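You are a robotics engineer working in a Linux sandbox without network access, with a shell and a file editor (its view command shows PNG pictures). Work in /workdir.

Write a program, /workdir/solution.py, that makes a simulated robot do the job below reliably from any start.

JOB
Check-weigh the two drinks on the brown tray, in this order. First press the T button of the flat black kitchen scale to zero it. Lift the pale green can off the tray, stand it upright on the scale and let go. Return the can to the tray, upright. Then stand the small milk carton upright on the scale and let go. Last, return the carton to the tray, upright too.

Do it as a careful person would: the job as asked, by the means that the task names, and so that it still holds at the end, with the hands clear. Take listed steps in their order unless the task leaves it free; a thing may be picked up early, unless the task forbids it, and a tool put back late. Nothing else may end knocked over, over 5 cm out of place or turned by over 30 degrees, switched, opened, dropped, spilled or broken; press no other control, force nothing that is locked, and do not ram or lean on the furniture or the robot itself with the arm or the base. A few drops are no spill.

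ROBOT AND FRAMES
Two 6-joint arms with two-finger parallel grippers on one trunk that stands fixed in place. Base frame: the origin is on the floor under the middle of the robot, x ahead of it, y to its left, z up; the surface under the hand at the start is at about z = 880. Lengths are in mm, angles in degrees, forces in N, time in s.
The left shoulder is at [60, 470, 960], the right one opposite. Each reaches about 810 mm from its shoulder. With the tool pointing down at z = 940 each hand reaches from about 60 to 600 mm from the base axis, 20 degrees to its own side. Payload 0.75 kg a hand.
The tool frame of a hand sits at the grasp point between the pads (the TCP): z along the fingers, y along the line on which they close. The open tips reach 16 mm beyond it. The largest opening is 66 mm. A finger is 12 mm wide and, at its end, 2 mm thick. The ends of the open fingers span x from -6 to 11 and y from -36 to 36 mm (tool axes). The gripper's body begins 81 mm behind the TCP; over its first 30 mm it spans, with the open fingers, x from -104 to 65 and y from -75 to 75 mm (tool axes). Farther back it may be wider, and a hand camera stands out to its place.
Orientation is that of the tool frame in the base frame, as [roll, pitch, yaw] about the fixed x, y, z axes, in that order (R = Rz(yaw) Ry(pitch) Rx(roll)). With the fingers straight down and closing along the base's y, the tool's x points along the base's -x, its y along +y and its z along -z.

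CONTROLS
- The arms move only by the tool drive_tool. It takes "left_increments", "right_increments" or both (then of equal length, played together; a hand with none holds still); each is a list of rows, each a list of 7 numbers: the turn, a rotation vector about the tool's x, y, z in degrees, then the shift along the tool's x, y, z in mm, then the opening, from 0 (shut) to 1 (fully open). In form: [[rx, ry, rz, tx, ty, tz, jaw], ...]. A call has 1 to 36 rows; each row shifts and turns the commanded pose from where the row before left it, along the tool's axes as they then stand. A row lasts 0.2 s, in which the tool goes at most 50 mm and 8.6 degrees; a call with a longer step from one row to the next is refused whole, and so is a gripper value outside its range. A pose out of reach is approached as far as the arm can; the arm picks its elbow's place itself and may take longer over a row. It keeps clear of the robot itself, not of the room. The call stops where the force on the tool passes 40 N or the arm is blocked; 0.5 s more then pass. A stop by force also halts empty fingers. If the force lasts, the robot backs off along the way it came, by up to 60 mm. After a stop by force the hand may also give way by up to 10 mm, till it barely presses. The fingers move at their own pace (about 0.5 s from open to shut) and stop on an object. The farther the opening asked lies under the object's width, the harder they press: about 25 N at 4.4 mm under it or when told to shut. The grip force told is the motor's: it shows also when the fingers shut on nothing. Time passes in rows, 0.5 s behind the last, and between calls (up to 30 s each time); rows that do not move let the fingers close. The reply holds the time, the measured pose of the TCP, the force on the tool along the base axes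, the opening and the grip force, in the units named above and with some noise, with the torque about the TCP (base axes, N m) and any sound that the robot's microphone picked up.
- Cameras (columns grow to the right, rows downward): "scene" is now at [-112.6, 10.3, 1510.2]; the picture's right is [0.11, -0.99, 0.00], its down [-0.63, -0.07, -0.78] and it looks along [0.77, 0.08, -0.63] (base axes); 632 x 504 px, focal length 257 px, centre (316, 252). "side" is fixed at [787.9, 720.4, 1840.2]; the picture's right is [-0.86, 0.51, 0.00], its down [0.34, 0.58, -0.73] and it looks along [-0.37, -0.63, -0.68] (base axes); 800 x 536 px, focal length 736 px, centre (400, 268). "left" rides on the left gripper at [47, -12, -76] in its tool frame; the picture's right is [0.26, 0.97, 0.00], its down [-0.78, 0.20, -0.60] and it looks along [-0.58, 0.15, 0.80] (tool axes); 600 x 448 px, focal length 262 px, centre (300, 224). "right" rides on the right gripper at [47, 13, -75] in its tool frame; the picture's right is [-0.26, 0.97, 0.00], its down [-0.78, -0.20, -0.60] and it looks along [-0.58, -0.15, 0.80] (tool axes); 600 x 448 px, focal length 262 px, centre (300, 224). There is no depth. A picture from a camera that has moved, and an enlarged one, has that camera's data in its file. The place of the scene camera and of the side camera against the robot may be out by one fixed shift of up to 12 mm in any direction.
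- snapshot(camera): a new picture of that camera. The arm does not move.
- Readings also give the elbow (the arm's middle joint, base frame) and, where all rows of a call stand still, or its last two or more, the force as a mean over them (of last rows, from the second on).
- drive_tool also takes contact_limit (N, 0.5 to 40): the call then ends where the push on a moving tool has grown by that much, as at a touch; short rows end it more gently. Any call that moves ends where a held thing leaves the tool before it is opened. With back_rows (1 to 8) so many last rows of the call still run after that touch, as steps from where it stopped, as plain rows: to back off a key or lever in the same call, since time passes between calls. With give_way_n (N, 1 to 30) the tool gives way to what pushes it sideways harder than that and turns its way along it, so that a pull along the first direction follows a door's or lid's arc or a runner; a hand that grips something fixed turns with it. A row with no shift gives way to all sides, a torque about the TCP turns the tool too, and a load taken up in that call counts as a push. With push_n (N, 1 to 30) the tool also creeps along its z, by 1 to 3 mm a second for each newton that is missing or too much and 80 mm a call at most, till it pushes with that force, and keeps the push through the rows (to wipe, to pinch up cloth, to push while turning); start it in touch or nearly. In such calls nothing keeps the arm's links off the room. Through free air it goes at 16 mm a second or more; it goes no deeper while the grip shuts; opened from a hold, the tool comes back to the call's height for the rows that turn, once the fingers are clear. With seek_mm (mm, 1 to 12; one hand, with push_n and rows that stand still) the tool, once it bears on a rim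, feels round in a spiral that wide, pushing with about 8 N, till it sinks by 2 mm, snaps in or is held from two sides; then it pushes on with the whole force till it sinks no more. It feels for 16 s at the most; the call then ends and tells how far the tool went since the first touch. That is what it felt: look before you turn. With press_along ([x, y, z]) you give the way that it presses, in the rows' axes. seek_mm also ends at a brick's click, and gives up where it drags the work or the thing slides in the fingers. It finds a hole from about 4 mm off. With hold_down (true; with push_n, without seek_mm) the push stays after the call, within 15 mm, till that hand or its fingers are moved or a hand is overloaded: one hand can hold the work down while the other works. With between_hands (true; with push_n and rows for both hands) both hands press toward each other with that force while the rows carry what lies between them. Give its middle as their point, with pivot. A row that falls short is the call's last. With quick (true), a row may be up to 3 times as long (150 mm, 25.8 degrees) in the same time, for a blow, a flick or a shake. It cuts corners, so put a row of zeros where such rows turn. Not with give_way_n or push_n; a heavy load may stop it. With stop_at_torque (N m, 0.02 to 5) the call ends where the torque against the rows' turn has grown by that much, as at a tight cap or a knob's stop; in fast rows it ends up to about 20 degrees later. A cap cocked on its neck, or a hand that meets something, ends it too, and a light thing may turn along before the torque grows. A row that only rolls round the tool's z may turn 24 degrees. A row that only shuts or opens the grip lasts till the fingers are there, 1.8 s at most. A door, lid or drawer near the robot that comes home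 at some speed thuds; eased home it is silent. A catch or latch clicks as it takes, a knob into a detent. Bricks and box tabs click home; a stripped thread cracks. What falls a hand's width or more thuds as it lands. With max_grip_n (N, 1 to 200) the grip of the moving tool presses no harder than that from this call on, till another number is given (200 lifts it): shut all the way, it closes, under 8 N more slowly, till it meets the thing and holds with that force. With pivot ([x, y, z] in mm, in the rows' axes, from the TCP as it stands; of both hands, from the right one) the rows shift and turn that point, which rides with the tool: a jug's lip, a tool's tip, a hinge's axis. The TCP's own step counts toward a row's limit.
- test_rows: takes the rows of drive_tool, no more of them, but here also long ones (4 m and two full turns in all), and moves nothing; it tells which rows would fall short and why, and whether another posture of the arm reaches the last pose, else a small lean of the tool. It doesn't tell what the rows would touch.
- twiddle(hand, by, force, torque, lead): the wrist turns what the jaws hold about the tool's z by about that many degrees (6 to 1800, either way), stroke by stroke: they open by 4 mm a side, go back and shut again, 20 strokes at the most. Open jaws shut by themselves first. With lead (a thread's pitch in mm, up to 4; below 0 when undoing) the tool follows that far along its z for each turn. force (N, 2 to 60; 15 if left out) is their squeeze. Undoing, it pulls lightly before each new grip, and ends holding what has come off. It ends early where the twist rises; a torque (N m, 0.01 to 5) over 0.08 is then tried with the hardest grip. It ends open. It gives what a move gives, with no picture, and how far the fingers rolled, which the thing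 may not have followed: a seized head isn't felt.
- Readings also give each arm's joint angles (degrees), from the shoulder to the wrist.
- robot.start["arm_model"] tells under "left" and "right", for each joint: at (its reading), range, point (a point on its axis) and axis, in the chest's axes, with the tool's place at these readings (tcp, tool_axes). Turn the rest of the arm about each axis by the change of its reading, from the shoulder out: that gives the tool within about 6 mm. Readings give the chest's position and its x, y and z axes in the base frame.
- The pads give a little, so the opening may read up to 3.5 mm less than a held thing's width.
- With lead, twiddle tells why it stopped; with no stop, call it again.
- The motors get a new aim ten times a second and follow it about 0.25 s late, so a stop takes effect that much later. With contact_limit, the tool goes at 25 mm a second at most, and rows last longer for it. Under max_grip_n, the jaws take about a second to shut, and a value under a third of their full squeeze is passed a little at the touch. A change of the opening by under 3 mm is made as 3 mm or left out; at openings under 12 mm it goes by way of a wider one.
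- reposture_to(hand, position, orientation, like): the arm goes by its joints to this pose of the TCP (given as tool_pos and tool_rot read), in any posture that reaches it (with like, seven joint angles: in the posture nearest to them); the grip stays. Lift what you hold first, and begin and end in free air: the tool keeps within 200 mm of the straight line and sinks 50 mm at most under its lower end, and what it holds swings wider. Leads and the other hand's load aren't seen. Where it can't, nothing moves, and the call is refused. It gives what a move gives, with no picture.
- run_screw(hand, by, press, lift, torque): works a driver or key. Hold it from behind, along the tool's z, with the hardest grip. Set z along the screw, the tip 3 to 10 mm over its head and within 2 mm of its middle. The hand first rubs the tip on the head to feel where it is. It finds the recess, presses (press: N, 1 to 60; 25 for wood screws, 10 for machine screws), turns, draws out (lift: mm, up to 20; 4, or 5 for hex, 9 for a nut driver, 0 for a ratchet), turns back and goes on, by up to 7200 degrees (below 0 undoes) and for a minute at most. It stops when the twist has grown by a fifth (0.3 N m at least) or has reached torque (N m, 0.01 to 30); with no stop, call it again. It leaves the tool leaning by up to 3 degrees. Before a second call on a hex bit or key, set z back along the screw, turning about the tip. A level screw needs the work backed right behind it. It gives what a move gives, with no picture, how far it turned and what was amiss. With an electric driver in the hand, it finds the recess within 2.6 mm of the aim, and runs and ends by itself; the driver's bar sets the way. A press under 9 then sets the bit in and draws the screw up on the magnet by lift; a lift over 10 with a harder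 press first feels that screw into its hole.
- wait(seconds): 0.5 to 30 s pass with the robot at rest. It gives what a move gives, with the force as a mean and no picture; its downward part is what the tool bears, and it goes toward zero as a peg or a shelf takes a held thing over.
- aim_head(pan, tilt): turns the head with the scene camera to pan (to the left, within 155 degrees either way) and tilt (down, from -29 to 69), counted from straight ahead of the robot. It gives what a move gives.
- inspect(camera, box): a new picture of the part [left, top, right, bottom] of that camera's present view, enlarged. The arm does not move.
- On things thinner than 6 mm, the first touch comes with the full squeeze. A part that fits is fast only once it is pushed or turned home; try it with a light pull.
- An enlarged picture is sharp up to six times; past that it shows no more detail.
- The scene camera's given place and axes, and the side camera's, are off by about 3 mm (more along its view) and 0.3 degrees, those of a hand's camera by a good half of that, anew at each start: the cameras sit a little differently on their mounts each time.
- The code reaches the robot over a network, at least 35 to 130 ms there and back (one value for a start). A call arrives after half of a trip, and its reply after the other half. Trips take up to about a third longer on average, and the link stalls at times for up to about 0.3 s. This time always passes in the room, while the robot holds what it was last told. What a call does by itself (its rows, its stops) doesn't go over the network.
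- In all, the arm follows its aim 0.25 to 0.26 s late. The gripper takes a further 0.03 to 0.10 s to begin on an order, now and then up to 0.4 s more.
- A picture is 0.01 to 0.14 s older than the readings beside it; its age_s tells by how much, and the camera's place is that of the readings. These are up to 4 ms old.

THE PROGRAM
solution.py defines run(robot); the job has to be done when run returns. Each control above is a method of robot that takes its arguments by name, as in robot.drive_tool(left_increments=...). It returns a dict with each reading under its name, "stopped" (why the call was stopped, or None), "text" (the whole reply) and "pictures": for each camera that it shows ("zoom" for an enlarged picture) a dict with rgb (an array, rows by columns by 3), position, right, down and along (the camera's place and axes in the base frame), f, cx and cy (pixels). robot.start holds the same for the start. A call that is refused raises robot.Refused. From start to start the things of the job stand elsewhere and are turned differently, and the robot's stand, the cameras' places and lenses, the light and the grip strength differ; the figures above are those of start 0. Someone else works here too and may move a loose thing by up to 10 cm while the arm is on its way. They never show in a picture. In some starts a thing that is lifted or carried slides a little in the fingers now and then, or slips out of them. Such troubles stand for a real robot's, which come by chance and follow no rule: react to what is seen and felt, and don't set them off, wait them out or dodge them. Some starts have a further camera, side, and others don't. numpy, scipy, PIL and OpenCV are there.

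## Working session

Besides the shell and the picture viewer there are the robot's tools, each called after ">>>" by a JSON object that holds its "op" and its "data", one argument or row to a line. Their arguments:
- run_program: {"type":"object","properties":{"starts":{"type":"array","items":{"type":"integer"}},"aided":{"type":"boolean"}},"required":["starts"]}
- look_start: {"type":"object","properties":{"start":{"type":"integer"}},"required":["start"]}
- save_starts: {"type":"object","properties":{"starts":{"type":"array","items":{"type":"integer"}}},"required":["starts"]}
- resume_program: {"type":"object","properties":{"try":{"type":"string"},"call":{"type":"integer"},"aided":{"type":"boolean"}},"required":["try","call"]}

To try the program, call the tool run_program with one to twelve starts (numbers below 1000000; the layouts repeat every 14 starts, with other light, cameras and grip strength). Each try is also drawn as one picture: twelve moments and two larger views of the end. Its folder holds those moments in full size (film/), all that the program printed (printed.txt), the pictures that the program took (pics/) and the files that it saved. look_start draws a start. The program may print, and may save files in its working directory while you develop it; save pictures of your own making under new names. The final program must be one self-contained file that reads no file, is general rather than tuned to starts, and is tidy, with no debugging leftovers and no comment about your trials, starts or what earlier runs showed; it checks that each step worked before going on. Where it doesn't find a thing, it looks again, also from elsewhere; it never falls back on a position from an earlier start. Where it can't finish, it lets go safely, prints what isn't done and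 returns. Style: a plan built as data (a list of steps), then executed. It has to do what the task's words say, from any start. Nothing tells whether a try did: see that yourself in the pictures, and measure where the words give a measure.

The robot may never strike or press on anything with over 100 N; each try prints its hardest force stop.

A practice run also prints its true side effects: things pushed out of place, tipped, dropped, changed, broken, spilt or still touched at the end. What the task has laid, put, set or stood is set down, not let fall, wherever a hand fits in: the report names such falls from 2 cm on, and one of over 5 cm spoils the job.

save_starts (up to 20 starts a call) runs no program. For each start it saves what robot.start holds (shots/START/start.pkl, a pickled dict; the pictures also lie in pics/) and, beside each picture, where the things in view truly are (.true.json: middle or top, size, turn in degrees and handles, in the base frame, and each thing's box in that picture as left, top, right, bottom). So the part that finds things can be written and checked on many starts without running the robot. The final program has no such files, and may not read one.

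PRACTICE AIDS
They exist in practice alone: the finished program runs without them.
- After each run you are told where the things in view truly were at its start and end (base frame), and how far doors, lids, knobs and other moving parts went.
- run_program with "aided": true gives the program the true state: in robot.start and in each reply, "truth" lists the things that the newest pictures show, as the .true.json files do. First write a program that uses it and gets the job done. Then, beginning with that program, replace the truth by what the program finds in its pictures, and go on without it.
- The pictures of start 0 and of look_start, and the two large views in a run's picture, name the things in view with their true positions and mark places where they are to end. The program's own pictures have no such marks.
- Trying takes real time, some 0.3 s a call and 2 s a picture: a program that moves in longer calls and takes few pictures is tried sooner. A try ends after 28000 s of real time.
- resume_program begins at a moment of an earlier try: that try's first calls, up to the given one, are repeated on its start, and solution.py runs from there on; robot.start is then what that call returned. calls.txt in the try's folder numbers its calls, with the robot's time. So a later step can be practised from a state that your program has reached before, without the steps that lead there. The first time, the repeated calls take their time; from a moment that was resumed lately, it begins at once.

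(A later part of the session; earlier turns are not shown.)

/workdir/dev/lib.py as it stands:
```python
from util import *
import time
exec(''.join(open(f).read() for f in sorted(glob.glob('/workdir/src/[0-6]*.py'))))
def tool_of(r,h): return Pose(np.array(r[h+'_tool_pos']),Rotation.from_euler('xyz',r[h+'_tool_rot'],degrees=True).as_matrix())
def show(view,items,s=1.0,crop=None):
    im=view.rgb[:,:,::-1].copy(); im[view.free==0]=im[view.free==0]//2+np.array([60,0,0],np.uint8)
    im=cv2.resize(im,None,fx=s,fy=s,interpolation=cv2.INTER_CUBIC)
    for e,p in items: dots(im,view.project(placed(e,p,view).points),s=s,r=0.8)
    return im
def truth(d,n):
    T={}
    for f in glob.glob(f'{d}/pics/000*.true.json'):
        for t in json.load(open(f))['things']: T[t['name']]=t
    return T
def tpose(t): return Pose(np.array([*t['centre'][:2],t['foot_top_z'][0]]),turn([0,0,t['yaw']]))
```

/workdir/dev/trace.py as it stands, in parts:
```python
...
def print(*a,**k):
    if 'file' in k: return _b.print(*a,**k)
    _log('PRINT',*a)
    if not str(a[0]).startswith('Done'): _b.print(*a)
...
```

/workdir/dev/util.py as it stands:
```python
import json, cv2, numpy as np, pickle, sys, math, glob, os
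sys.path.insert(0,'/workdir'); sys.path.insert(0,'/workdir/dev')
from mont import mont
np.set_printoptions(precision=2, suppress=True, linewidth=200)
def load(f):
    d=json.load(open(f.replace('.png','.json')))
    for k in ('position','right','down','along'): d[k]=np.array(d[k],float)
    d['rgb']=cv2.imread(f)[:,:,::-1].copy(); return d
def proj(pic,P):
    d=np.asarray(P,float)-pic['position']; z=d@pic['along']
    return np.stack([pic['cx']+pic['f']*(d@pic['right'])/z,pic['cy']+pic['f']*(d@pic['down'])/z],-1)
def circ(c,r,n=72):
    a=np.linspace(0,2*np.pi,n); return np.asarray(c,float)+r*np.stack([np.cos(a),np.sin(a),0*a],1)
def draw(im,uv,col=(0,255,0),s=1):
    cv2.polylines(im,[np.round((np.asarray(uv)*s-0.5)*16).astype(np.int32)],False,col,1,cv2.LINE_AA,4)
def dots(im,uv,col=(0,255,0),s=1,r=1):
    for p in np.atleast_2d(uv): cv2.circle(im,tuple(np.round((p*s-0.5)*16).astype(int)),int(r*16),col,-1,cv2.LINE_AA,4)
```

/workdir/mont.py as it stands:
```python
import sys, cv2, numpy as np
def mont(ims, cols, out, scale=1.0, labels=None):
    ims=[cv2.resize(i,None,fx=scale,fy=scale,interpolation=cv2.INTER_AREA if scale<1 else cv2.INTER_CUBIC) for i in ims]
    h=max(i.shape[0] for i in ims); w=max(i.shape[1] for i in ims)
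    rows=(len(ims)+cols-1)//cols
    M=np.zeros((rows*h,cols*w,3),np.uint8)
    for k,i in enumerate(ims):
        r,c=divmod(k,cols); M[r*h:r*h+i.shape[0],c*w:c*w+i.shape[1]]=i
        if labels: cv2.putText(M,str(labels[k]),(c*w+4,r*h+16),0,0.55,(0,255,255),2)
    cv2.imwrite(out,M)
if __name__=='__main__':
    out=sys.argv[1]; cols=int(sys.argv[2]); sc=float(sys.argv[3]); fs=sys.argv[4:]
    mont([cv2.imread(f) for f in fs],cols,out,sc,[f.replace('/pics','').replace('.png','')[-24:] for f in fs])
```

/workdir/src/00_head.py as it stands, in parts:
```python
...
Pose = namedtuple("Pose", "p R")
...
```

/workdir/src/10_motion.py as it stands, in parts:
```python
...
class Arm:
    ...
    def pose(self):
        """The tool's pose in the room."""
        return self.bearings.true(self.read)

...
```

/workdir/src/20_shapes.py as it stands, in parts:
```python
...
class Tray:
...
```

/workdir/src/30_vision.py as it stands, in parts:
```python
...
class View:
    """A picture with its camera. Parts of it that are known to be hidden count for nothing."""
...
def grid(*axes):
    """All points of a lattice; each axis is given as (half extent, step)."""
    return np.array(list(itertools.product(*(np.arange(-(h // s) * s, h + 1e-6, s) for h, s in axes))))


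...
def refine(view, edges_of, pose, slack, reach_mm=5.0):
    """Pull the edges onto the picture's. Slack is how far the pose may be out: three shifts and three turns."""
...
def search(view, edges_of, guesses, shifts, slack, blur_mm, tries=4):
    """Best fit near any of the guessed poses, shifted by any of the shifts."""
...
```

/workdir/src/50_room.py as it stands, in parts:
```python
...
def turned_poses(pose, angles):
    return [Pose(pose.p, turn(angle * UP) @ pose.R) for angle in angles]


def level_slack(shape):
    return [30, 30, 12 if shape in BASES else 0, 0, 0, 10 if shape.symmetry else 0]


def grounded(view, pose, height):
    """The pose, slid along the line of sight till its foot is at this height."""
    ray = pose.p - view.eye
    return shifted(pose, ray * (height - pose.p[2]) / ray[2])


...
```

```bash
cd /workdir; grep -v "sight\|low \(can\|carton\) " runs/021_start0/trace.txt | grep -v follow | cut -c1-200 | sed -n 8,200p
```

```text
   64 #43     sink z 922.5 f 7.1
   65 #44    !! drive_tool heard: click
   65 #44     sink z 920.5 f 8.7
   67 #45     sink z 919.2 f 16.9
   76 #51 survey tray [492. 115.] -0 0.63/1.00 | scale [ 383. -193.] -43 0.71/0.37 | carton [495. 197.] 1 0.63/1.00 true [480. 200. 884.] yaw -90 tilt 0 | can [494.  65.] -0 0.66/1.00 true [480.  70. 
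   76 #51 PRINT Done: press the T button.
   76 #51 take can right az 51 55
   86 #57   trim [-46.7  -0.1 -34.2] [ 0.1  0.5 -0.1] [53. 41.  0. 52. -4. 33.  1.]
   93 #59   jaws right 0.5 9 -> 58.5 7.5 at [-0.   0.8  0.4] [-0.1  0.2 -0.2]
   93 #60    inhand can grasp fit 0.54 low 884 lean -0 held 884 | true low 884 tilt 0 w 58.5 7.5 f [ 8. 11.  3.] xy [488.  62.] firm
   98 #64    inhand can same fit 0.54 low 901 lean -1 held 900 | true low 900 tilt 1 w 58.5 7.8 f [ -9. -11.   2.] xy [494.  65.] firm
   98 #66   glance False tray [492. 115.] -0 0.63/1.00 | scale [ 383. -194.] -43 0.71/0.37 | carton [495. 197.] 0 0.62/1.00 true [480. 200. 884.] yaw -90 tilt 0 | can [494.  65.] -0 0.74/0.61 true [48
  103 #69    inhand can same fit 0.56 low 909 lean -0 held 909 | true low 909 tilt 0 w 58.5 7.6 f [14. 22. -1.] xy [494.  45.] firm
  106 #72    inhand can same fit 0.61 low 914 lean 0 held 915 | true low 915 tilt 0 w 58.5 7.4 f [15. 21.  1.] xy [496.  27.] firm
  108 #74    inhand can same fit 0.62 low 913 lean 1 held 914 | true low 914 tilt 0 w 58.5 7.4 f [10. 13. -4.] xy [484.   9.] firm
  110 #76    inhand can same fit 0.57 low 915 lean -0 held 915 | true low 914 tilt 0 w 58.5 7.6 f [14. 18. -2.] xy [477.  -9.] firm
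  112 #78    inhand can same fit 0.56 low 914 lean -0 held 914 | true low 913 tilt 0 w 58.5 7.2 f [11. 17. -3.] xy [468. -28.] firm
  114 #80    inhand can same fit 0.59 low 915 lean -0 held 915 | true low 915 tilt 0 w 58.5 7.7 f [12. 16. -2.] xy [459. -44.] firm
  116 #82    inhand can same fit 0.60 low 914 lean -0 held 914 | true low 914 tilt 0 w 58.5 8.1 f [11. 14. -3.] xy [449. -60.] firm
  118 #84    inhand can same fit 0.62 low 914 lean 1 held 914 | true low 914 tilt 0 w 58.5 7.1 f [11. 15. -3.] xy [439. -80.] firm
  120 #86    inhand can same fit 0.60 low 913 lean 1 held 914 | true low 913 tilt 0 w 58.5 7.2 f [11. 14. -2.] xy [431. -96.] firm
  120 #86    INJECT can [ 423.6 -115.9  915. ]
  124 #88   jaws right 0.5 9 -> 60.7 7.4 at [181.6 -71.7 -31.3] [27.2 -0.1 19.4]
  124 #89    inhand can SHIFT fit 0.60 low 898 lean -1 held 898 | true low 899 tilt 1 w 60.7 7.4 f [ 9. 14. -1.] xy [ 433. -115.] POOR
  124 #89   new route 5 [ 400. -155.  898.] tilt 54 upright 54
  127 #91    inhand can same fit 0.61 low 915 lean -1 held 914 | true low 915 tilt 1 w 60.7 6.9 f [-1. -2. -9.] xy [ 433. -114.] POOR
  127 #93   glance False tray [492. 115.] -0 0.63/1.00 | scale [ 382. -195.] -43 0.71/0.37 | carton [495. 197.] 0 0.63/1.00 true [480. 200. 884.] yaw -90 tilt 0 | can [494.  65.] -0 0.74/0.61 true [ 4
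  130 #95    inhand can same fit 0.60 low 915 lean -0 held 915 | true low 915 tilt 0 w 60.7 7.5 f [ 7. 13. -1.] xy [ 422. -127.] POOR
  132 #97    inhand can same fit 0.62 low 917 lean -0 held 916 | true low 917 tilt 0 w 60.7 7.3 f [ 8. 14.  1.] xy [ 412. -141.] POOR
  134 #99    inhand can same fit 0.61 low 915 lean 0 held 916 | true low 916 tilt 0 w 60.7 7.3 f [ 8. 14.  0.] xy [ 400. -156.] POOR
  134 #101   glance False tray [492. 115.] -0 0.63/1.00 | scale [ 383. -194.] -43 0.71/0.37 | carton [495. 197.] 0 0.63/1.00 true [480. 200. 884.] yaw -90 tilt 0 | can [494.  65.] -0 0.74/0.61 true [ 
  134 #101 set down [ 400. -155.  898.] az 19 tcp z 995.3 width 60.7 [ 56.   1.   0. 115. -66.  32.  83.]
  138 #103     sink z 1002.1 f 6.2
  140 #104     sink z 1000.3 f 6.1
  141 #105     sink z 997.2 f 6.0
  143 #106     sink z 994.9 f 6.4
  144 #107     sink z 994.9 f 8.0
  146 #108     sink z 994.8 f 9.9
  149 #110   jaws right 1.0 200 -> 65.6 0.0 
  161 #117 survey tray [492. 115.] -0 0.63/1.00 | scale [ 383. -193.] -42 0.71/0.37 | carton [495. 197.] 0 0.63/1.00 true [480. 200. 884.] yaw -90 tilt 0 | can [ 407. -154.] -42 0.65/1.00 true [ 396. 
  161 #117 PRINT Done: stand the can on the scale and let go.
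  161 #117 take can right az 18 48
  173 #125   trim [-49.3   0.1 -44.3] [ 0.1 -0.1  0.2] [ 54.   2.   0. 106. -45.  38.  60.]
  179 #127   jaws right 0.5 9 -> 58.5 7.7 at [-2.2  3.  -3.5] [-0.5 -0.6  0.2]
  179 #128    inhand can grasp fit 0.62 low 898 lean -0 held 898 | true low 898 tilt 0 w 58.5 7.7 f [3. 4. 2.] xy [ 404. -153.] firm
  184 #132    inhand can same fit 0.64 low 916 lean -1 held 916 | true low 916 tilt 0 w 58.3 7.2 f [ 8. 13. -0.] xy [ 407. -154.] firm
  184 #134   glance False tray [492. 115.] -0 0.63/1.00 | scale [ 383. -194.] -43 0.71/0.37 | carton [495. 197.] 0 0.62/1.00 true [480. 200. 884.] yaw -90 tilt 0 | can [ 407. -154.] -42 0.71/0.63 true
  187 #136    inhand can same fit 0.64 low 913 lean -1 held 914 | true low 913 tilt 0 w 58.3 7.0 f [ -9. -11.  -0.] xy [ 413. -136.] firm
  189 #138    inhand can same fit 0.64 low 916 lean -1 held 916 | true low 916 tilt 1 w 58.3 7.5 f [-10. -12.  -1.] xy [ 422. -118.] firm
  191 #140    inhand can same fit 0.60 low 915 lean -1 held 915 | true low 916 tilt 1 w 58.3 7.7 f [-7. -8.  1.] xy [ 428. -102.] firm
  193 #142    inhand can same fit 0.60 low 914 lean -1 held 915 | true low 915 tilt 1 w 58.3 7.1 f [-10. -13.  -1.] xy [436. -88.] firm
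  195 #144    inhand can same fit 0.58 low 915 lean -2 held 915 | true low 915 tilt 0 w 58.3 7.8 f [-11. -12.  -1.] xy [444. -70.] firm
  197 #146    inhand can same fit 0.56 low 915 lean -3 held 915 | true low 915 tilt 1 w 58.3 7.5 f [-12. -13.  -1.] xy [451. -53.] firm
  199 #148    inhand can same fit 0.58 low 916 lean -1 held 916 | true low 917 tilt 1 w 58.3 7.7 f [-7. -9.  0.] xy [459. -36.] firm
  201 #150    inhand can same fit 0.58 low 914 lean -1 held 915 | true low 915 tilt 1 w 58.3 7.7 f [-12. -17.  -3.] xy [465. -20.] firm
  203 #152    inhand can same fit 0.59 low 915 lean -1 held 915 | true low 915 tilt 1 w 58.3 7.4 f [-13. -18.  -3.] xy [473.  -2.] firm
  205 #154    inhand can same fit 0.62 low 914 lean -1 held 914 | true low 915 tilt 1 w 58.3 7.1 f [-14. -20.  -4.] xy [480.  16.] firm
  207 #156    inhand can same fit 0.61 low 916 lean -1 held 916 | true low 916 tilt 1 w 58.3 7.8 f [-17. -21.  -6.] xy [487.  33.] firm
  209 #158    inhand can same fit 0.58 low 906 lean -1 held 907 | true low 907 tilt 1 w 58.3 7.4 f [-19. -22.  -5.] xy [494.  49.] firm
  209 #160   glance False tray [492. 115.] -0 0.63/1.00 | scale [ 383. -194.] -43 0.71/0.37 | carton [495. 197.] 0 0.62/1.00 true [480. 200. 884.] yaw -90 tilt 0 | can [ 407. -154.] -42 0.71/0.63 true
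  209 #160 set down [494.2  49.3 884. ] az 50 tcp z 961.9 width 58.3 [52. 44.  0. 51. -3. 37.  1.]
  214 #162     sink z 966.9 f 6.5
  216 #163     sink z 963.0 f 5.9
  217 #164     sink z 960.9 f 6.2
  219 #165     sink z 960.9 f 8.1
  220 #166     sink z 960.5 f 10.1
  224 #168   jaws right 1.0 200 -> 66.0 0.1 
  237 #175 survey tray [492. 115.] -0 0.63/1.00 | scale [ 383. -193.] -43 0.71/0.37 | carton [495. 197.] 1 0.63/1.00 true [480. 200. 884.] yaw -90 tilt 0 | can [492.  59.] -0 0.67/1.00 true [478.  65.
  237 #175 PRINT Done: return the can to the tray.
  237 #175 take carton left az 1 55
  247 #181   trim [-55.3  -0.7 -37.3] [-1.1  0.2 -0.7] [ 49.   8.   0. 108. -68.  42.  92.]
  253 #183   jaws left 0.5 14 -> 56.8 12.0 at [-1.4 -1.6 -1.5] [ 0.2 -0.2 -0.3]
  253 #184    inhand carton grasp fit 0.60 low 884 lean -0 held 884 | true low 884 tilt 0 w 56.8 12.0 f [ 2. -2.  0.] xy [494. 197.] firm
  256 #186    inhand carton same fit 0.56 low 911 lean 0 held 911 | true low 911 tilt 1 w 56.8 12.1 f [  3.  -4. -12.] xy [494. 194.] firm
  256 #188   glance False tray [492. 116.] 0 0.63/1.00 | scale [ 383. -193.] -42 0.71/0.37 | carton [495. 197.] 1 0.73/0.55 true [480. 196. 911.] yaw -90 tilt 1 | can [492.  59.] 0 0.64/1.00 true [478
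  258 #190    inhand carton same fit 0.59 low 912 lean -3 held 913 | true low 913 tilt 0 w 56.8 12.2 f [ 12. -12.  -6.] xy [476. 186.] firm
  260 #192    inhand carton same fit 0.58 low 908 lean -3 held 910 | true low 910 tilt 0 w 56.8 12.2 f [ 10. -14.  -8.] xy [460. 177.] firm
  262 #194    inhand carton same fit 0.53 low 898 lean -3 held 900 | true low 900 tilt 0 w 56.8 11.8 f [  9. -14.  -8.] xy [443. 168.] firm
  264 #196    inhand carton same fit 0.52 low 897 lean -3 held 899 | true low 899 tilt 0 w 56.8 11.7 f [  9. -13.  -7.] xy [427. 159.] firm
  266 #198    inhand carton same fit 0.57 low 897 lean -2 held 898 | true low 899 tilt 0 w 56.8 12.4 f [  6. -14.  -8.] xy [408. 147.] firm
  268 #200    inhand carton same fit 0.62 low 897 lean -2 held 898 | true low 899 tilt 0 w 56.8 12.0 f [  7. -13.  -9.] xy [392. 139.] firm
  271 #203    inhand carton same fit 0.60 low 911 lean -1 held 912 | true low 913 tilt 0 w 56.8 12.0 f [  7. -13.  -8.] xy [373. 127.] firm
  274 #205    inhand carton same fit 0.58 low 916 lean -3 held 917 | true low 918 tilt 0 w 56.8 12.2 f [-7. 11. -1.] xy [375. 109.] firm
  275 #207    inhand carton same fit 0.60 low 912 lean -3 held 913 | true low 914 tilt 0 w 56.8 12.4 f [-6. 11. -0.] xy [376.  89.] firm
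  277 #209    inhand carton same fit 0.60 low 914 lean -3 held 915 | true low 916 tilt 0 w 56.8 12.3 f [-6. 11. -0.] xy [376.  70.] firm
  277 #209    INJECT carton [375.7  50.7 914.3]
  281 #211   jaws left 0.5 14 -> 54.6 12.7 at [ 114.5 -143.6  -35.3] [24.7 -0.4 16.4]
  281 #212    inhand carton SHIFT fit 0.63 low 883 lean -0 held 883 | true low 884 tilt 0 w 54.6 12.7 f [-4. 10.  1.] xy [374.  51.] POOR
  281 #212   new route 3 [376.4  49.4 884. ] tilt 55 upright 55
  284 #214    inhand carton same fit 0.64 low 912 lean -0 held 912 | true low 913 tilt 1 w 54.6 12.2 f [  2.  -3. -12.] xy [372.  49.] POOR
  284 #216   glance True tray [472. 115.] -0 0.63/1.00 | scale [ 383. -193.] -42 0.71/0.37 | carton [495. 197.] 1 0.73/0.55 true [358.  54. 913.] yaw -122 tilt 1 | can [492.  59.] 0 0.55/0.29 true [47
  284 #216   new route 3 [372.   49.1 884. ] tilt 55 upright 55
  284 #217    inhand carton same fit 0.63 low 913 lean -1 held 912 | true low 914 tilt 0 w 54.6 12.2 f [  2.  -3. -12.] xy [372.  49.] POOR
  284 #219   glance False tray [472. 115.] -1 0.63/1.00 | scale [ 383. -193.] -42 0.71/0.37 | carton [495. 197.] 1 0.73/0.55 true [358.  54. 914.] yaw -121 tilt 0 | can [492.  59.] 0 0.57/0.26 true [4
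  284 #220    inhand carton same fit 0.63 low 913 lean -1 held 912 | true low 914 tilt 0 w 54.6 12.2 f [  2.  -3. -12.] xy [372.  49.] POOR
  284 #222   glance False tray [472. 116.] -1 0.63/1.00 | scale [ 383. -193.] -42 0.71/0.37 | carton [495. 197.] 1 0.73/0.55 true [358.  54. 914.] yaw -121 tilt 0 | can [492.  59.] 0 0.53/0.28 true [4
  284 #222 set down [372.   49.1 884. ] az -29 tcp z 973.0 width 54.6 [ 66.   8.   0. 110. -68.  30.  85.]
  290 #224     sink z 975.1 f 3.7
  292 #225     sink z 972.4 f 3.8
  293 #226     sink z 972.1 f 5.4
  295 #227     sink z 972.0 f 6.5
  296 #228     sink z 971.6 f 8.2
  300 #230   jaws left 1.0 200 -> 66.0 0.1 
  312 #237 survey tray [481. 116.] -0 0.63/1.00 | scale [ 383. -193.] -43 0.71/0.37 | carton [368.  47.] 150 0.63/1.00 true [358.  52. 884.] yaw -120 tilt 0 | can [492.  59.] -0 0.67/0.97 true [478.  
  312 #237 take carton right az 60 40
  322 #243   trim [-44.5  -0.1 -52.2] [ 0.  -0.3 -0.1] [61. 23.  0. 78. -2. 38.  0.]
  329 #245   jaws right 0.5 14 -> 56.8 12.3 at [-2.1  0.9 -1. ] [-0.2 -0.4 -0.3]
  329 #246    inhand carton grasp fit 0.63 low 884 lean 0 held 884 | true low 884 tilt 0 w 56.8 12.3 f [ 2.  3. -1.] xy [368.  46.] firm
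  331 #248    inhand carton same fit 0.61 low 913 lean -1 held 913 | true low 913 tilt 0 w 56.8 12.0 f [ -1.  -0. -12.] xy [367.  50.] firm
  331 #250   glance True tray [493. 114.] -0 0.63/1.00 | scale [ 383. -195.] -43 0.71/0.37 | carton [368.  47.] 150 0.69/0.72 true [356.  55. 914.] yaw -119 tilt 0 | can [492.  59.] -0 0.14/1.00 true 
  331 #250   new route 14 [ 388.1 -188.8  898. ] tilt 40 upright 40
  331 #251    inhand carton same fit 0.62 low 913 lean -1 held 913 | true low 914 tilt 0 w 56.8 12.0 f [ -1.  -0. -12.] xy [367.  50.] firm
  331 #253   glance False tray [493. 114.] -0 0.63/1.00 | scale [ 383. -195.] -43 0.71/0.37 | carton [368.  47.] 150 0.69/0.72 true [357.  54. 914.] yaw -119 tilt 0 | can [492.  59.] -0 0.13/1.00 true
  335 #255    inhand carton same fit 0.65 low 915 lean -2 held 915 | true low 915 tilt 0 w 56.8 12.4 f [10. 20. -3.] xy [369.  30.] firm
  337 #257    inhand carton same fit 0.66 low 915 lean -2 held 914 | true low 914 tilt 0 w 56.8 11.8 f [11. 19. -3.] xy [369.  10.] firm
  339 #259    inhand carton same fit 0.67 low 913 lean -2 held 913 | true low 913 tilt 0 w 56.8 11.7 f [ 9. 18. -1.] xy [371.  -9.] firm
  341 #261    inhand carton same fit 0.61 low 914 lean -2 held 914 | true low 914 tilt 0 w 56.8 12.5 f [11. 18. -3.] xy [375. -31.] firm
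  343 #263    inhand carton same fit 0.60 low 917 lean -2 held 917 | true low 916 tilt 0 w 56.8 12.0 f [10. 18. -3.] xy [376. -49.] firm
  345 #265    inhand carton same fit 0.60 low 916 lean -1 held 916 | true low 915 tilt 0 w 56.8 12.2 f [ 9. 16. -4.] xy [379. -68.] firm
  347 #267    inhand carton same fit 0.62 low 915 lean -1 held 916 | true low 915 tilt 0 w 56.8 12.3 f [ 9. 14. -5.] xy [380. -87.] firm
  348 #269    inhand carton same fit 0.63 low 914 lean -1 held 914 | true low 913 tilt 1 w 56.8 11.7 f [10. 14. -4.] xy [ 380. -107.] firm
  351 #271    inhand carton same fit 0.64 low 916 lean -0 held 916 | true low 915 tilt 0 w 56.8 12.0 f [ 8. 12. -7.] xy [ 382. -127.] firm
  352 #273    inhand carton same fit 0.64 low 915 lean -0 held 915 | true low 914 tilt 1 w 56.8 11.9 f [ 9. 13. -4.] xy [ 383. -145.] firm
  355 #275    inhand carton same fit 0.64 low 914 lean -0 held 914 | true low 913 tilt 1 w 56.8 12.3 f [ 9. 11. -5.] xy [ 385. -168.] firm
  356 #277    inhand carton same fit 0.63 low 915 lean -0 held 914 | true low 913 tilt 1 w 56.8 12.1 f [ 8. 10. -4.] xy [ 388. -187.] firm
  356 #279   glance False tray [492. 115.] -0 0.63/1.00 | scale [ 383. -194.] -42 0.71/0.37 | carton [368.  47.] 150 0.69/0.72 true [ 380. -181.  913.] yaw -163 tilt 1 | can [492.  59.] -0 0.67/1.00 t
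  356 #279 set down [ 388.1 -188.8  898. ] az 17 tcp z 953.4 width 56.8 [ 53.  -2.   0. 120. -43.  33.  64.]
  360 #281     sink z 962.3 f 4.8
  362 #282     sink z 959.8 f 4.9
  364 #283     sink z 956.4 f 4.7
  365 #284     sink z 954.9 f 6.3
  367 #285     sink z 954.7 f 9.4
  370 #287   jaws right 1.0 200 -> 66.0 0.0 
  382 #294 survey tray [492. 115.] -0 0.63/1.00 | scale [ 383. -194.] -43 0.71/0.37 | carton [ 391. -187.] 106 0.64/1.00 true [ 381. -178.  898.] yaw -163 tilt 0 | can [492.  59.] -0 0.67/1.00 true [4
  382 #294 PRINT Done: stand the carton on the scale and let go.
  382 #294 take carton right az 16 48
  395 #302   trim [-52.6   0.3 -43.7] [-0.6 -0.3  0. ] [ 56.  -7.   0. 119. -51.  36.  69.]
  401 #304   jaws right 0.5 14 -> 56.8 12.6 at [-0.9  3.5 -0.2] [-0.4 -0.4 -0. ]
  401 #305    inhand carton grasp fit 0.61 low 898 lean 0 held 898 | true low 899 tilt 0 w 56.8 12.6 f [-0. -3.  1.] xy [ 390. -186.] firm
  403 #307    inhand carton same fit 0.64 low 913 lean -2 held 913 | true low 914 tilt 1 w 56.8 12.5 f [  1.  -2. -11.] xy [ 392. -181.] firm
  403 #309   glance False tray [492. 115.] -0 0.63/1.00 | scale [ 383. -194.] -42 0.71/0.37 | carton [ 391. -187.] 106 0.70/0.68 true [ 384. -171.  914.] yaw -163 tilt 1 | can [492.  59.] -0 0.67/1.00
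  405 #311    inhand carton same fit 0.64 low 919 lean -2 held 919 | true low 919 tilt 1 w 56.8 12.6 f [ -6. -10.  -1.] xy [ 390. -164.] firm
  407 #313    inhand carton same fit 0.66 low 917 lean -2 held 917 | true low 918 tilt 1 w 56.8 12.1 f [ -7. -12.  -2.] xy [ 388. -146.] firm
  409 #315    inhand carton same fit 0.67 low 915 lean -2 held 916 | true low 917 tilt 1 w 56.8 12.1 f [ -7. -12.  -2.] xy [ 385. -126.] firm
  409 #315    INJECT carton [ 383.6 -107.3  915. ]
  413 #317   jaws right 0.5 14 -> 56.8 11.8 at [-19.3  79.3 -23.1] [-10.1  -1.4  -8.3]
  413 #318    inhand carton SHIFT fit 0.58 low 897 lean -2 held 897 | true low 898 tilt 0 w 56.8 11.8 f [ -6. -13.  -0.] xy [ 387. -104.] POOR
  413 #318   new route 5 [ 389.8 -145.4  898. ] tilt 48 upright 48
  417 #321    inhand carton same fit 0.59 low 913 lean -1 held 913 | true low 913 tilt 2 w 56.8 12.3 f [ -8. -13.  -5.] xy [ 387. -102.] POOR
  417 #323   glance False tray [492. 115.] -0 0.63/1.00 | scale [ 382. -194.] -43 0.71/0.37 | carton [ 391. -187.] 106 0.70/0.68 true [378. -91. 913.] yaw -149 tilt 2 | can [492.  59.] -0 0.67/1.00 tr
  419 #325    inhand carton same fit 0.60 low 917 lean -1 held 918 | true low 918 tilt 1 w 56.8 12.0 f [10. 15. -4.] xy [ 389. -115.] POOR
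  421 #327    inhand carton same fit 0.58 low 916 lean -0 held 916 | true low 916 tilt 1 w 56.8 12.5 f [ 8. 14. -4.] xy [ 390. -128.] POOR
  423 #329    inhand carton same fit 0.59 low 915 lean 0 held 916 | true low 915 tilt 1 w 56.8 11.7 f [ 8. 15. -4.] xy [ 389. -142.] POOR
  423 #331   glance False tray [492. 115.] -0 0.63/1.00 | scale [ 383. -194.] -43 0.71/0.37 | carton [ 391. -187.] 106 0.70/0.68 true [ 381. -132.  915.] yaw -158 tilt 1 | can [492.  59.] -0 0.67/1.00
  423 #331 set down [ 389.8 -145.4  898. ] az 21 tcp z 977.1 width 56.8 [ 59.   1.   0. 116. -54.  33.  74.]
  427 #333     sink z 983.6 f 4.5
  428 #334     sink z 980.8 f 4.4
  430 #335     sink z 977.7 f 4.4
  432 #336     sink z 977.0 f 5.9
  433 #337     sink z 976.7 f 7.2
  435 #338     sink z 976.4 f 9.5
  438 #340   jaws right 1.0 200 -> 66.0 0.0 
  450 #347 survey tray [492. 115.] -0 0.63/1.00 | scale [ 383. -194.] -43 0.71/0.37 | carton [ 394. -138.] 111 0.65/1.00 true [ 385. -130.  898.] yaw -158 tilt 0 | can [492.  59.] -0 0.67/1.00 true [4
  450 #347 take carton left az -69 48
  462 #355   trim [-49.9  -0.1 -48.4] [-0.6  0.3 -0.6] [ 60.  36.   0.  56.   8.  40. -14.]
  469 #357   jaws left 0.5 14 -> 57.0 12.4 at [ 1.7 -2.6  3.2] [0.2 0.7 0.3]
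  469 #358    inhand carton grasp fit 0.63 low 898 lean 0 held 898 | true low 898 tilt 0 w 57.0 12.4 f [ 1. -2.  0.] xy [ 396. -135.] firm
  471 #360    inhand carton same fit 0.63 low 914 lean 0 held 914 | true low 915 tilt 0 w 57.0 12.6 f [  2.  -4. -11.] xy [ 395. -135.] firm
  471 #362   glance False tray [492. 115.] -0 0.63/1.00 | scale [ 382. -194.] -43 0.71/0.37 | carton [ 394. -138.] 111 0.63/0.62 true [ 381. -131.  915.] yaw -159 tilt 0 | can [492.  59.] -0 0.67/1.00
  473 #364    inhand carton same fit 0.62 low 916 lean 0 held 916 | true low 916 tilt 0 w 57.0 12.2 f [ 13. -24.  -3.] xy [ 389. -121.] firm
  475 #366    inhand carton same fit 0.63 low 913 lean 1 held 913 | true low 913 tilt 0 w 57.0 11.5 f [ 13. -22.  -5.] xy [385. -99.] firm
  477 #368    inhand carton same fit 0.62 low 913 lean 0 held 913 | true low 913 tilt 0 w 57.0 12.2 f [ 14. -22.  -4.] xy [383. -82.] firm
  479 #370    inhand carton same fit 0.62 low 914 lean 0 held 914 | true low 914 tilt 0 w 57.0 12.2 f [ 12. -20.  -4.] xy [379. -62.] firm
  481 #372    inhand carton same fit 0.60 low 914 lean 0 held 914 | true low 914 tilt 0 w 57.0 12.1 f [ 12. -17.  -4.] xy [376. -44.] firm
  483 #374    inhand carton same fit 0.59 low 912 lean 0 held 912 | true low 912 tilt 0 w 57.0 11.6 f [ 12. -16.  -6.] xy [374. -24.] firm
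  484 #376    inhand carton same fit 0.60 low 914 lean 0 held 914 | true low 914 tilt 0 w 57.0 11.7 f [ 12. -16.  -5.] xy [370.  -5.] firm
  486 #378    inhand carton same fit 0.60 low 915 lean -0 held 915 | true low 915 tilt 0 w 57.0 12.1 f [ 10. -14.  -5.] xy [367.  12.] firm
  488 #380    inhand carton same fit 0.61 low 914 lean -0 held 915 | true low 915 tilt 0 w 57.0 11.9 f [ 12. -14.  -6.] xy [363.  32.] firm
  490 #382    inhand carton same fit 0.61 low 915 lean -0 held 915 | true low 915 tilt 0 w 57.0 12.3 f [  9. -15.  -6.] xy [361.  49.] firm
  492 #384    inhand carton same fit 0.61 low 916 lean -0 held 917 | true low 917 tilt 1 w 57.0 12.8 f [  9. -14.  -7.] xy [357.  68.] firm
  494 #386    inhand carton same fit 0.63 low 916 lean -0 held 916 | true low 916 tilt 1 w 57.0 12.1 f [ 10. -14.  -7.] xy [354.  88.] firm
  496 #388    inhand carton same fit 0.61 low 914 lean -0 held 914 | true low 914 tilt 0 w 57.0 15.5 f [  9. -12.  -6.] xy [351. 107.] firm
  498 #390    inhand carton same fit 0.61 low 916 lean -0 held 916 | true low 916 tilt 1 w 57.0 14.9 f [ 10. -12.  -7.] xy [349. 124.] firm
  500 #392    inhand carton same fit 0.61 low 915 lean -0 held 915 | true low 915 tilt 1 w 57.0 15.2 f [ 10. -12.  -6.] xy [345. 146.] firm
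  502 #394    inhand carton same fit 0.60 low 917 lean -0 held 918 | true low 918 tilt 1 w 57.0 15.4 f [-11.   6.  -2.] xy [363. 149.] firm
  504 #396    inhand carton same fit 0.59 low 909 lean -0 held 909 | true low 909 tilt 1 w 57.0 14.3 f [-11.   5.  -0.] xy [382. 154.] firm
  504 #396    INJECT carton [400.9 158.4 899. ]
  508 #398   jaws left 0.5 14 -> 56.8 12.8 at [274.2  99.9  -1.4] [-4.9  0.1 -4.1]
  508 #399    inhand carton SHIFT fit 0.55 low 883 lean -0 held 883 | true low 884 tilt 0 w 56.8 12.8 f [-10.   6.   1.] xy [401. 158.] POOR
  508 #399   new route 3 [401.  157.8 884. ] tilt 47 upright 47
  510 #401    inhand carton same fit 0.53 low 898 lean -0 held 898 | true low 898 tilt 1 w 56.8 12.6 f [  1.  -2. -12.] xy [400. 159.] POOR
  510 #403   glance False tray [492. 116.] -0 0.63/1.00 | scale [ 383. -193.] -43 0.71/0.37 | carton [ 394. -138.] 111 0.63/0.62 true [386. 162. 898.] yaw -154 tilt 1 | can [492.  59.] -0 0.67/1.00 tr
  512 #405    inhand carton same fit 0.60 low 895 lean 0 held 895 | true low 895 tilt 1 w 56.8 12.3 f [-12.   6.  -2.] xy [401. 160.] POOR
```

```bash
cd /workdir && for s in 1 2; do echo == $s; grep -v "sight\|low \(can\|carton\) \|follow" runs/021_start$s/trace.txt | grep -B2 -A9 INJECT | cut -c1-200; done
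```

```text
== 1
  122 #83    inhand can same fit 0.62 low 915 lean -0 held 914 | true low 914 tilt 0 w 58.5 7.8 f [-10.  15.  -1.] xy [427. -25.] firm
  124 #85    inhand can same fit 0.59 low 915 lean 0 held 914 | true low 914 tilt 1 w 58.5 7.9 f [-6. 13.  1.] xy [419. -43.] firm
  124 #85    INJECT can [412.2 -62.5 915. ]
  129 #87   jaws left 0.5 9 -> 51.6 7.8 at [  73.1 -195.3  -30.6] [34.4  0.5 24.4]
  129 #87 PRINT Trying again: the can has slipped out.
  131 #88     sink z 996.2 f 12.6
  132 #89     sink z 996.3 f 12.7
  134 #90     sink z 996.4 f 14.8
  136 #91     sink z 996.4 f 16.1
  137 #92     sink z 996.5 f 16.4
  139 #93   jaws left 1.0 200 -> 65.8 0.0 
  212 #153 PRINT Stopped: the can cannot be found standing upright. Not done: stand the can on the scale and let go; return the can to the tray; stand the carton on the scale and let go; return the ca
== 2
  304 #221    inhand carton same fit 0.65 low 913 lean 1 held 913 | true low 913 tilt 0 w 56.7 12.7 f [-7.  9.  1.] xy [327. 139.] firm
  306 #223    inhand carton same fit 0.65 low 913 lean 0 held 914 | true low 914 tilt 0 w 56.7 13.0 f [-8. 11.  0.] xy [333. 120.] firm
  306 #223    INJECT carton [340.9 100.7 915. ]
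  310 #225   jaws left 0.5 14 -> 57.4 13.9 at [ 141.  -145.3  -32.6] [29.1  0.3 15.3]
  310 #226    inhand carton SHIFT fit 0.57 low 883 lean 28 held 883 | true low 884 tilt 27 w 57.4 13.9 f [-2. 11.  3.] xy [331. 110.] POOR
  310 #226   new route 8 [365.8 172.5 884. ] tilt 66 upright 90
  317 #230    inhand carton same fit 0.54 low 911 lean 24 held 911 | true low 912 tilt 24 w 57.4 13.5 f [ 2. -0.  4.] xy [330. 112.] POOR
  317 #232   glance False tray [480. 173.] 0 0.62/1.00 | scale [ 479. -197.] 8 0.78/0.22 | carton [483. 253.] 1 0.63/0.54 true [343.  99. 912.] yaw -120 tilt 24 | can [452. 109.] 0 0.64/0.41 true [448
  320 #234    inhand carton same fit 0.55 low 917 lean 24 held 917 | true low 917 tilt 24 w 57.4 13.9 f [  8. -14.  -7.] xy [331. 125.] POOR
  322 #236    inhand carton same fit 0.52 low 913 lean 24 held 913 | true low 913 tilt 24 w 57.4 14.1 f [  7. -14.  -6.] xy [330. 142.] POOR
  324 #238    inhand carton same fit 0.53 low 913 lean 24 held 913 | true low 913 tilt 24 w 57.4 13.5 f [  8. -14.  -7.] xy [332. 158.] POOR
  326 #240    inhand carton same fit 0.52 low 912 lean 25 held 912 | true low 913 tilt 24 w 57.4 14.0 f [  7. -14.  -6.] xy [333. 176.] POOR
--
  385 #282    inhand carton same fit 0.59 low 914 lean 1 held 914 | true low 914 tilt 1 w 56.7 14.7 f [-2. 10.  1.] xy [317. 108.] firm
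  387 #284    inhand carton same fit 0.60 low 913 lean 1 held 913 | true low 913 tilt 1 w 56.7 14.4 f [-6. 12. -1.] xy [323.  93.] firm
  387 #284    INJECT carton [333.4  72.6 915. ]
  391 #286   jaws left 0.5 14 -> 58.6 13.6 at [ 13.9 -91.1 -32.1] [15.5  0.5  7.8]
  391 #287    inhand carton SHIFT fit 0.57 low 883 lean 28 held 883 | true low 884 tilt 27 w 58.6 13.6 f [-3. 12.  4.] xy [329.  83.] POOR
  391 #287   new route 17 [ 445.5 -161.8  898. ] tilt 74 upright 90
  394 #288    !! drive_tool stopped in row 6 (left hand): the held thing left the tool; the commanded pose is now the measured one
  394 #288 PRINT Trying again: the left arm was stopped: stopped in row 6 (left hand): the held thing left the tool; the commanded pose is now the measured one.
  396 #289   jaws left 1.0 200 -> 66.0 0.0 
  491 #350 PRINT Stopped: the carton cannot be found standing upright. Not done: stand the carton on the scale and let go; return the carton to the tray; check that both drinks stand on the tray.
```

```bash
cd /workdir && ls runs/021_start0/pics | sed -n 100,135p | tr '\n' ' '; ls runs/021_start1/film runs/021_start2/film; grep -n "21[3-7] " runs/021_start0/calls.txt | head -5;  grep -h "tray" runs/021_start0/trace.txt | grep -v glance | grep low | head
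```

```text
140_zoom.png 141_zoom.json 141_zoom.png 144_right.json 144_right.png 146_right.json 146_right.png 148_right.json 148_right.png 154_right.json 154_right.png 158_right.json 158_right.png 159_zoom.json 159_zoom.png 160_zoom.json 160_zoom.png 163_right.json 163_right.png 165_right.json 165_right.png 167_right.json 167_right.png 169_right.json 169_right.png 171_right.json 171_right.png 174_right.json 174_right.png 176_right.json 176_right.png 178_right.json 178_right.png 180_right.json 180_right.png 182_right.json runs/021_start1/film:
00_0s.png
01_13s.png
02_33s.png
03_52s.png
04_73s.png
05_94s.png
06_107s.png
07_126s.png
08_150s.png
09_168s.png
10_190s.png
11_212s.png

runs/021_start2/film:
00_0s.png
01_21s.png
02_46s.png
03_81s.png
04_104s.png
05_131s.png
06_165s.png
07_209s.png
08_261s.png
09_360s.png
10_433s.png
11_491s.png
213:213 283.9 s drive_tool
214:214 283.9 s snapshot
215:215 284.0 s inspect
216:216 284.5 s inspect
217:217 284.9 s snapshot
```

```bash
cd /workdir && ls runs/021_start0/pics | grep zoom.png | tr '\n' ' '; python3 mont.py v/a.png 3 0.8 runs/021_start0/pics/{215,235}_zoom.png runs/021_start1/film/{07_126s,08_150s}.png runs/021_start2/film/{09_360s,11_491s}.png
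```

```text
011_zoom.png 012_zoom.png 013_zoom.png 014_zoom.png 027_zoom.png 028_zoom.png 040_zoom.png 041_zoom.png 062_zoom.png 063_zoom.png 081_zoom.png 082_zoom.png 112_zoom.png 113_zoom.png 121_zoom.png 122_zoom.png 140_zoom.png 141_zoom.png 159_zoom.png 160_zoom.png 188_zoom.png 189_zoom.png 205_zoom.png 206_zoom.png 219_zoom.png 220_zoom.png 249_zoom.png 250_zoom.png 252_zoom.png 253_zoom.png 255_zoom.png 256_zoom.png 272_zoom.png 273_zoom.png 286_zoom.png 287_zoom.png 289_zoom.png 290_zoom.png 316_zoom.png 317_zoom.png 333_zoom.png 334_zoom.png 349_zoom.png 350_zoom.png 363_zoom.png 364_zoom.png 372_zoom.png 373_zoom.png 389_zoom.png 390_zoom.png 405_zoom.png 406_zoom.png 447_zoom.png 448_zoom.png 451_zoom.png 452_zoom.png 467_zoom.png 468_zoom.png [ WARN:0@0.007] global loadsave.cpp:275 findDecoder imread_('runs/021_start0/pics/215_zoom.png'): can't open/read file: check file path/integrity
[ WARN:0@0.007] global loadsave.cpp:275 findDecoder imread_('runs/021_start0/pics/235_zoom.png'): can't open/read file: check file path/integrity
Traceback (most recent call last):
  File "/workdir/mont.py", line 13, in <module>
    mont([cv2.imread(f) for f in fs],cols,out,sc,[f.replace('/pics','').replace('.png','')[-24:] for f in fs])
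    ~~~~^^^^^^^^^^^^^^^^^^^^^^^^^^^^^^^^^^^^^^^^^^^^^^^^^^^^^^^^^^^^^^^^^^^^^^^^^^^^^^^^^^^^^^^^^^^^^^^^^^^^^^
  File "/workdir/mont.py", line 3, in mont
    ims=[cv2.resize(i,None,fx=scale,fy=scale,interpolation=cv2.INTER_AREA if scale<1 else cv2.INTER_CUBIC) for i in ims]
         ~~~~~~~~~~^^^^^^^^^^^^^^^^^^^^^^^^^^^^^^^^^^^^^^^^^^^^^^^^^^^^^^^^^^^^^^^^^^^^^^^^^^^^^^^^^^^^^^^
cv2.error: OpenCV(4.12.0) /io/opencv/modules/imgproc/src/resize.cpp:4208: error: (-215:Assertion failed) !ssize.empty() in function 'resize'
```

```bash
cd /workdir && python3 mont.py v/a.png 3 0.8 runs/021_start0/pics/{249,272}_zoom.png runs/021_start1/film/{07_126s,08_150s}.png runs/021_start2/film/{09_360s,11_491s}.png
```

```text
(no output)
```

View /workdir/v/a.png

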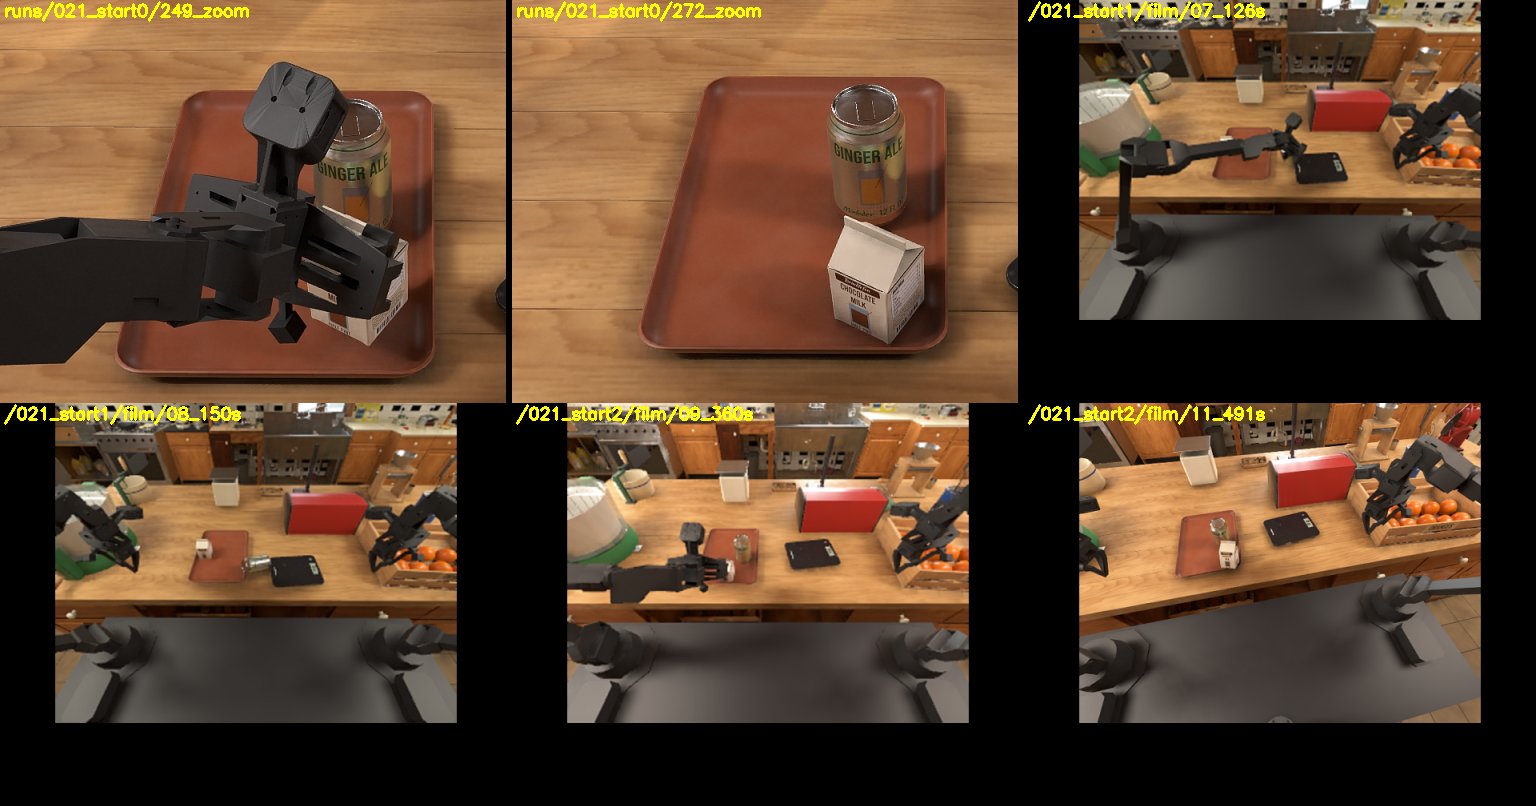

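```bash
cd /workdir && cat > dev/t25.py <<'EOF'
from lib import *
for n in (249,252,272):
    v=View(load(f'runs/021_start0/pics/{n}_zoom.png'))
    for x in (492,486,481,472,465):
        f=refine(v,Tray.edges,Pose(np.array([x,115,880.]),np.eye(3)),level_slack(Tray),3)
        print(n,x,f.pose.p.round(),grounded(v,f.pose,880).p.round(),'%.2f %.2f'%f[1:])
    f=search(v,Tray.edges,turned_poses(Pose(np.array([472,115,880.]),np.eye(3)),(-3,0,3)),grid((30,3),(30,3),(0,1)),level_slack(Tray),2)
    print('  search',f.pose.p.round(),grounded(v,f.pose,880).p.round(),'%.2f %.2f'%f[1:])
EOF
python3 dev/t25.py
```

```text
249 492 [490. 115. 882.] [492. 115. 880.] 0.55 1.00
249 486 [489. 116. 878.] [487. 115. 880.] 0.47 1.00
249 481 [482. 116. 878.] [480. 116. 880.] 0.46 1.00
249 472 [473. 116. 878.] [471. 115. 880.] 0.39 1.00
249 465 [468. 116. 877.] [465. 116. 880.] 0.34 1.00
  search [490. 115. 882.] [492. 115. 880.] 0.55 1.00
252 492 [489. 115. 882.] [492. 115. 880.] 0.55 1.00
252 486 [489. 116. 878.] [487. 115. 880.] 0.47 1.00
252 481 [482. 116. 878.] [481. 116. 880.] 0.47 1.00
252 472 [473. 116. 878.] [472. 116. 880.] 0.39 1.00
252 465 [468. 116. 877.] [464. 116. 880.] 0.34 1.00
  search [490. 115. 882.] [492. 115. 880.] 0.55 1.00
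272 492 [489. 114. 883.] [492. 115. 880.] 0.70 1.00
272 486 [489. 116. 877.] [487. 115. 880.] 0.58 1.00
272 481 [481. 115. 880.] [481. 115. 880.] 0.59 1.00
272 472 [472. 115. 879.] [472. 115. 880.] 0.52 1.00
272 465 [462. 115. 880.] [462. 115. 880.] 0.46 1.00
  search [489. 114. 883.] [492. 115. 880.] 0.70 1.00
```

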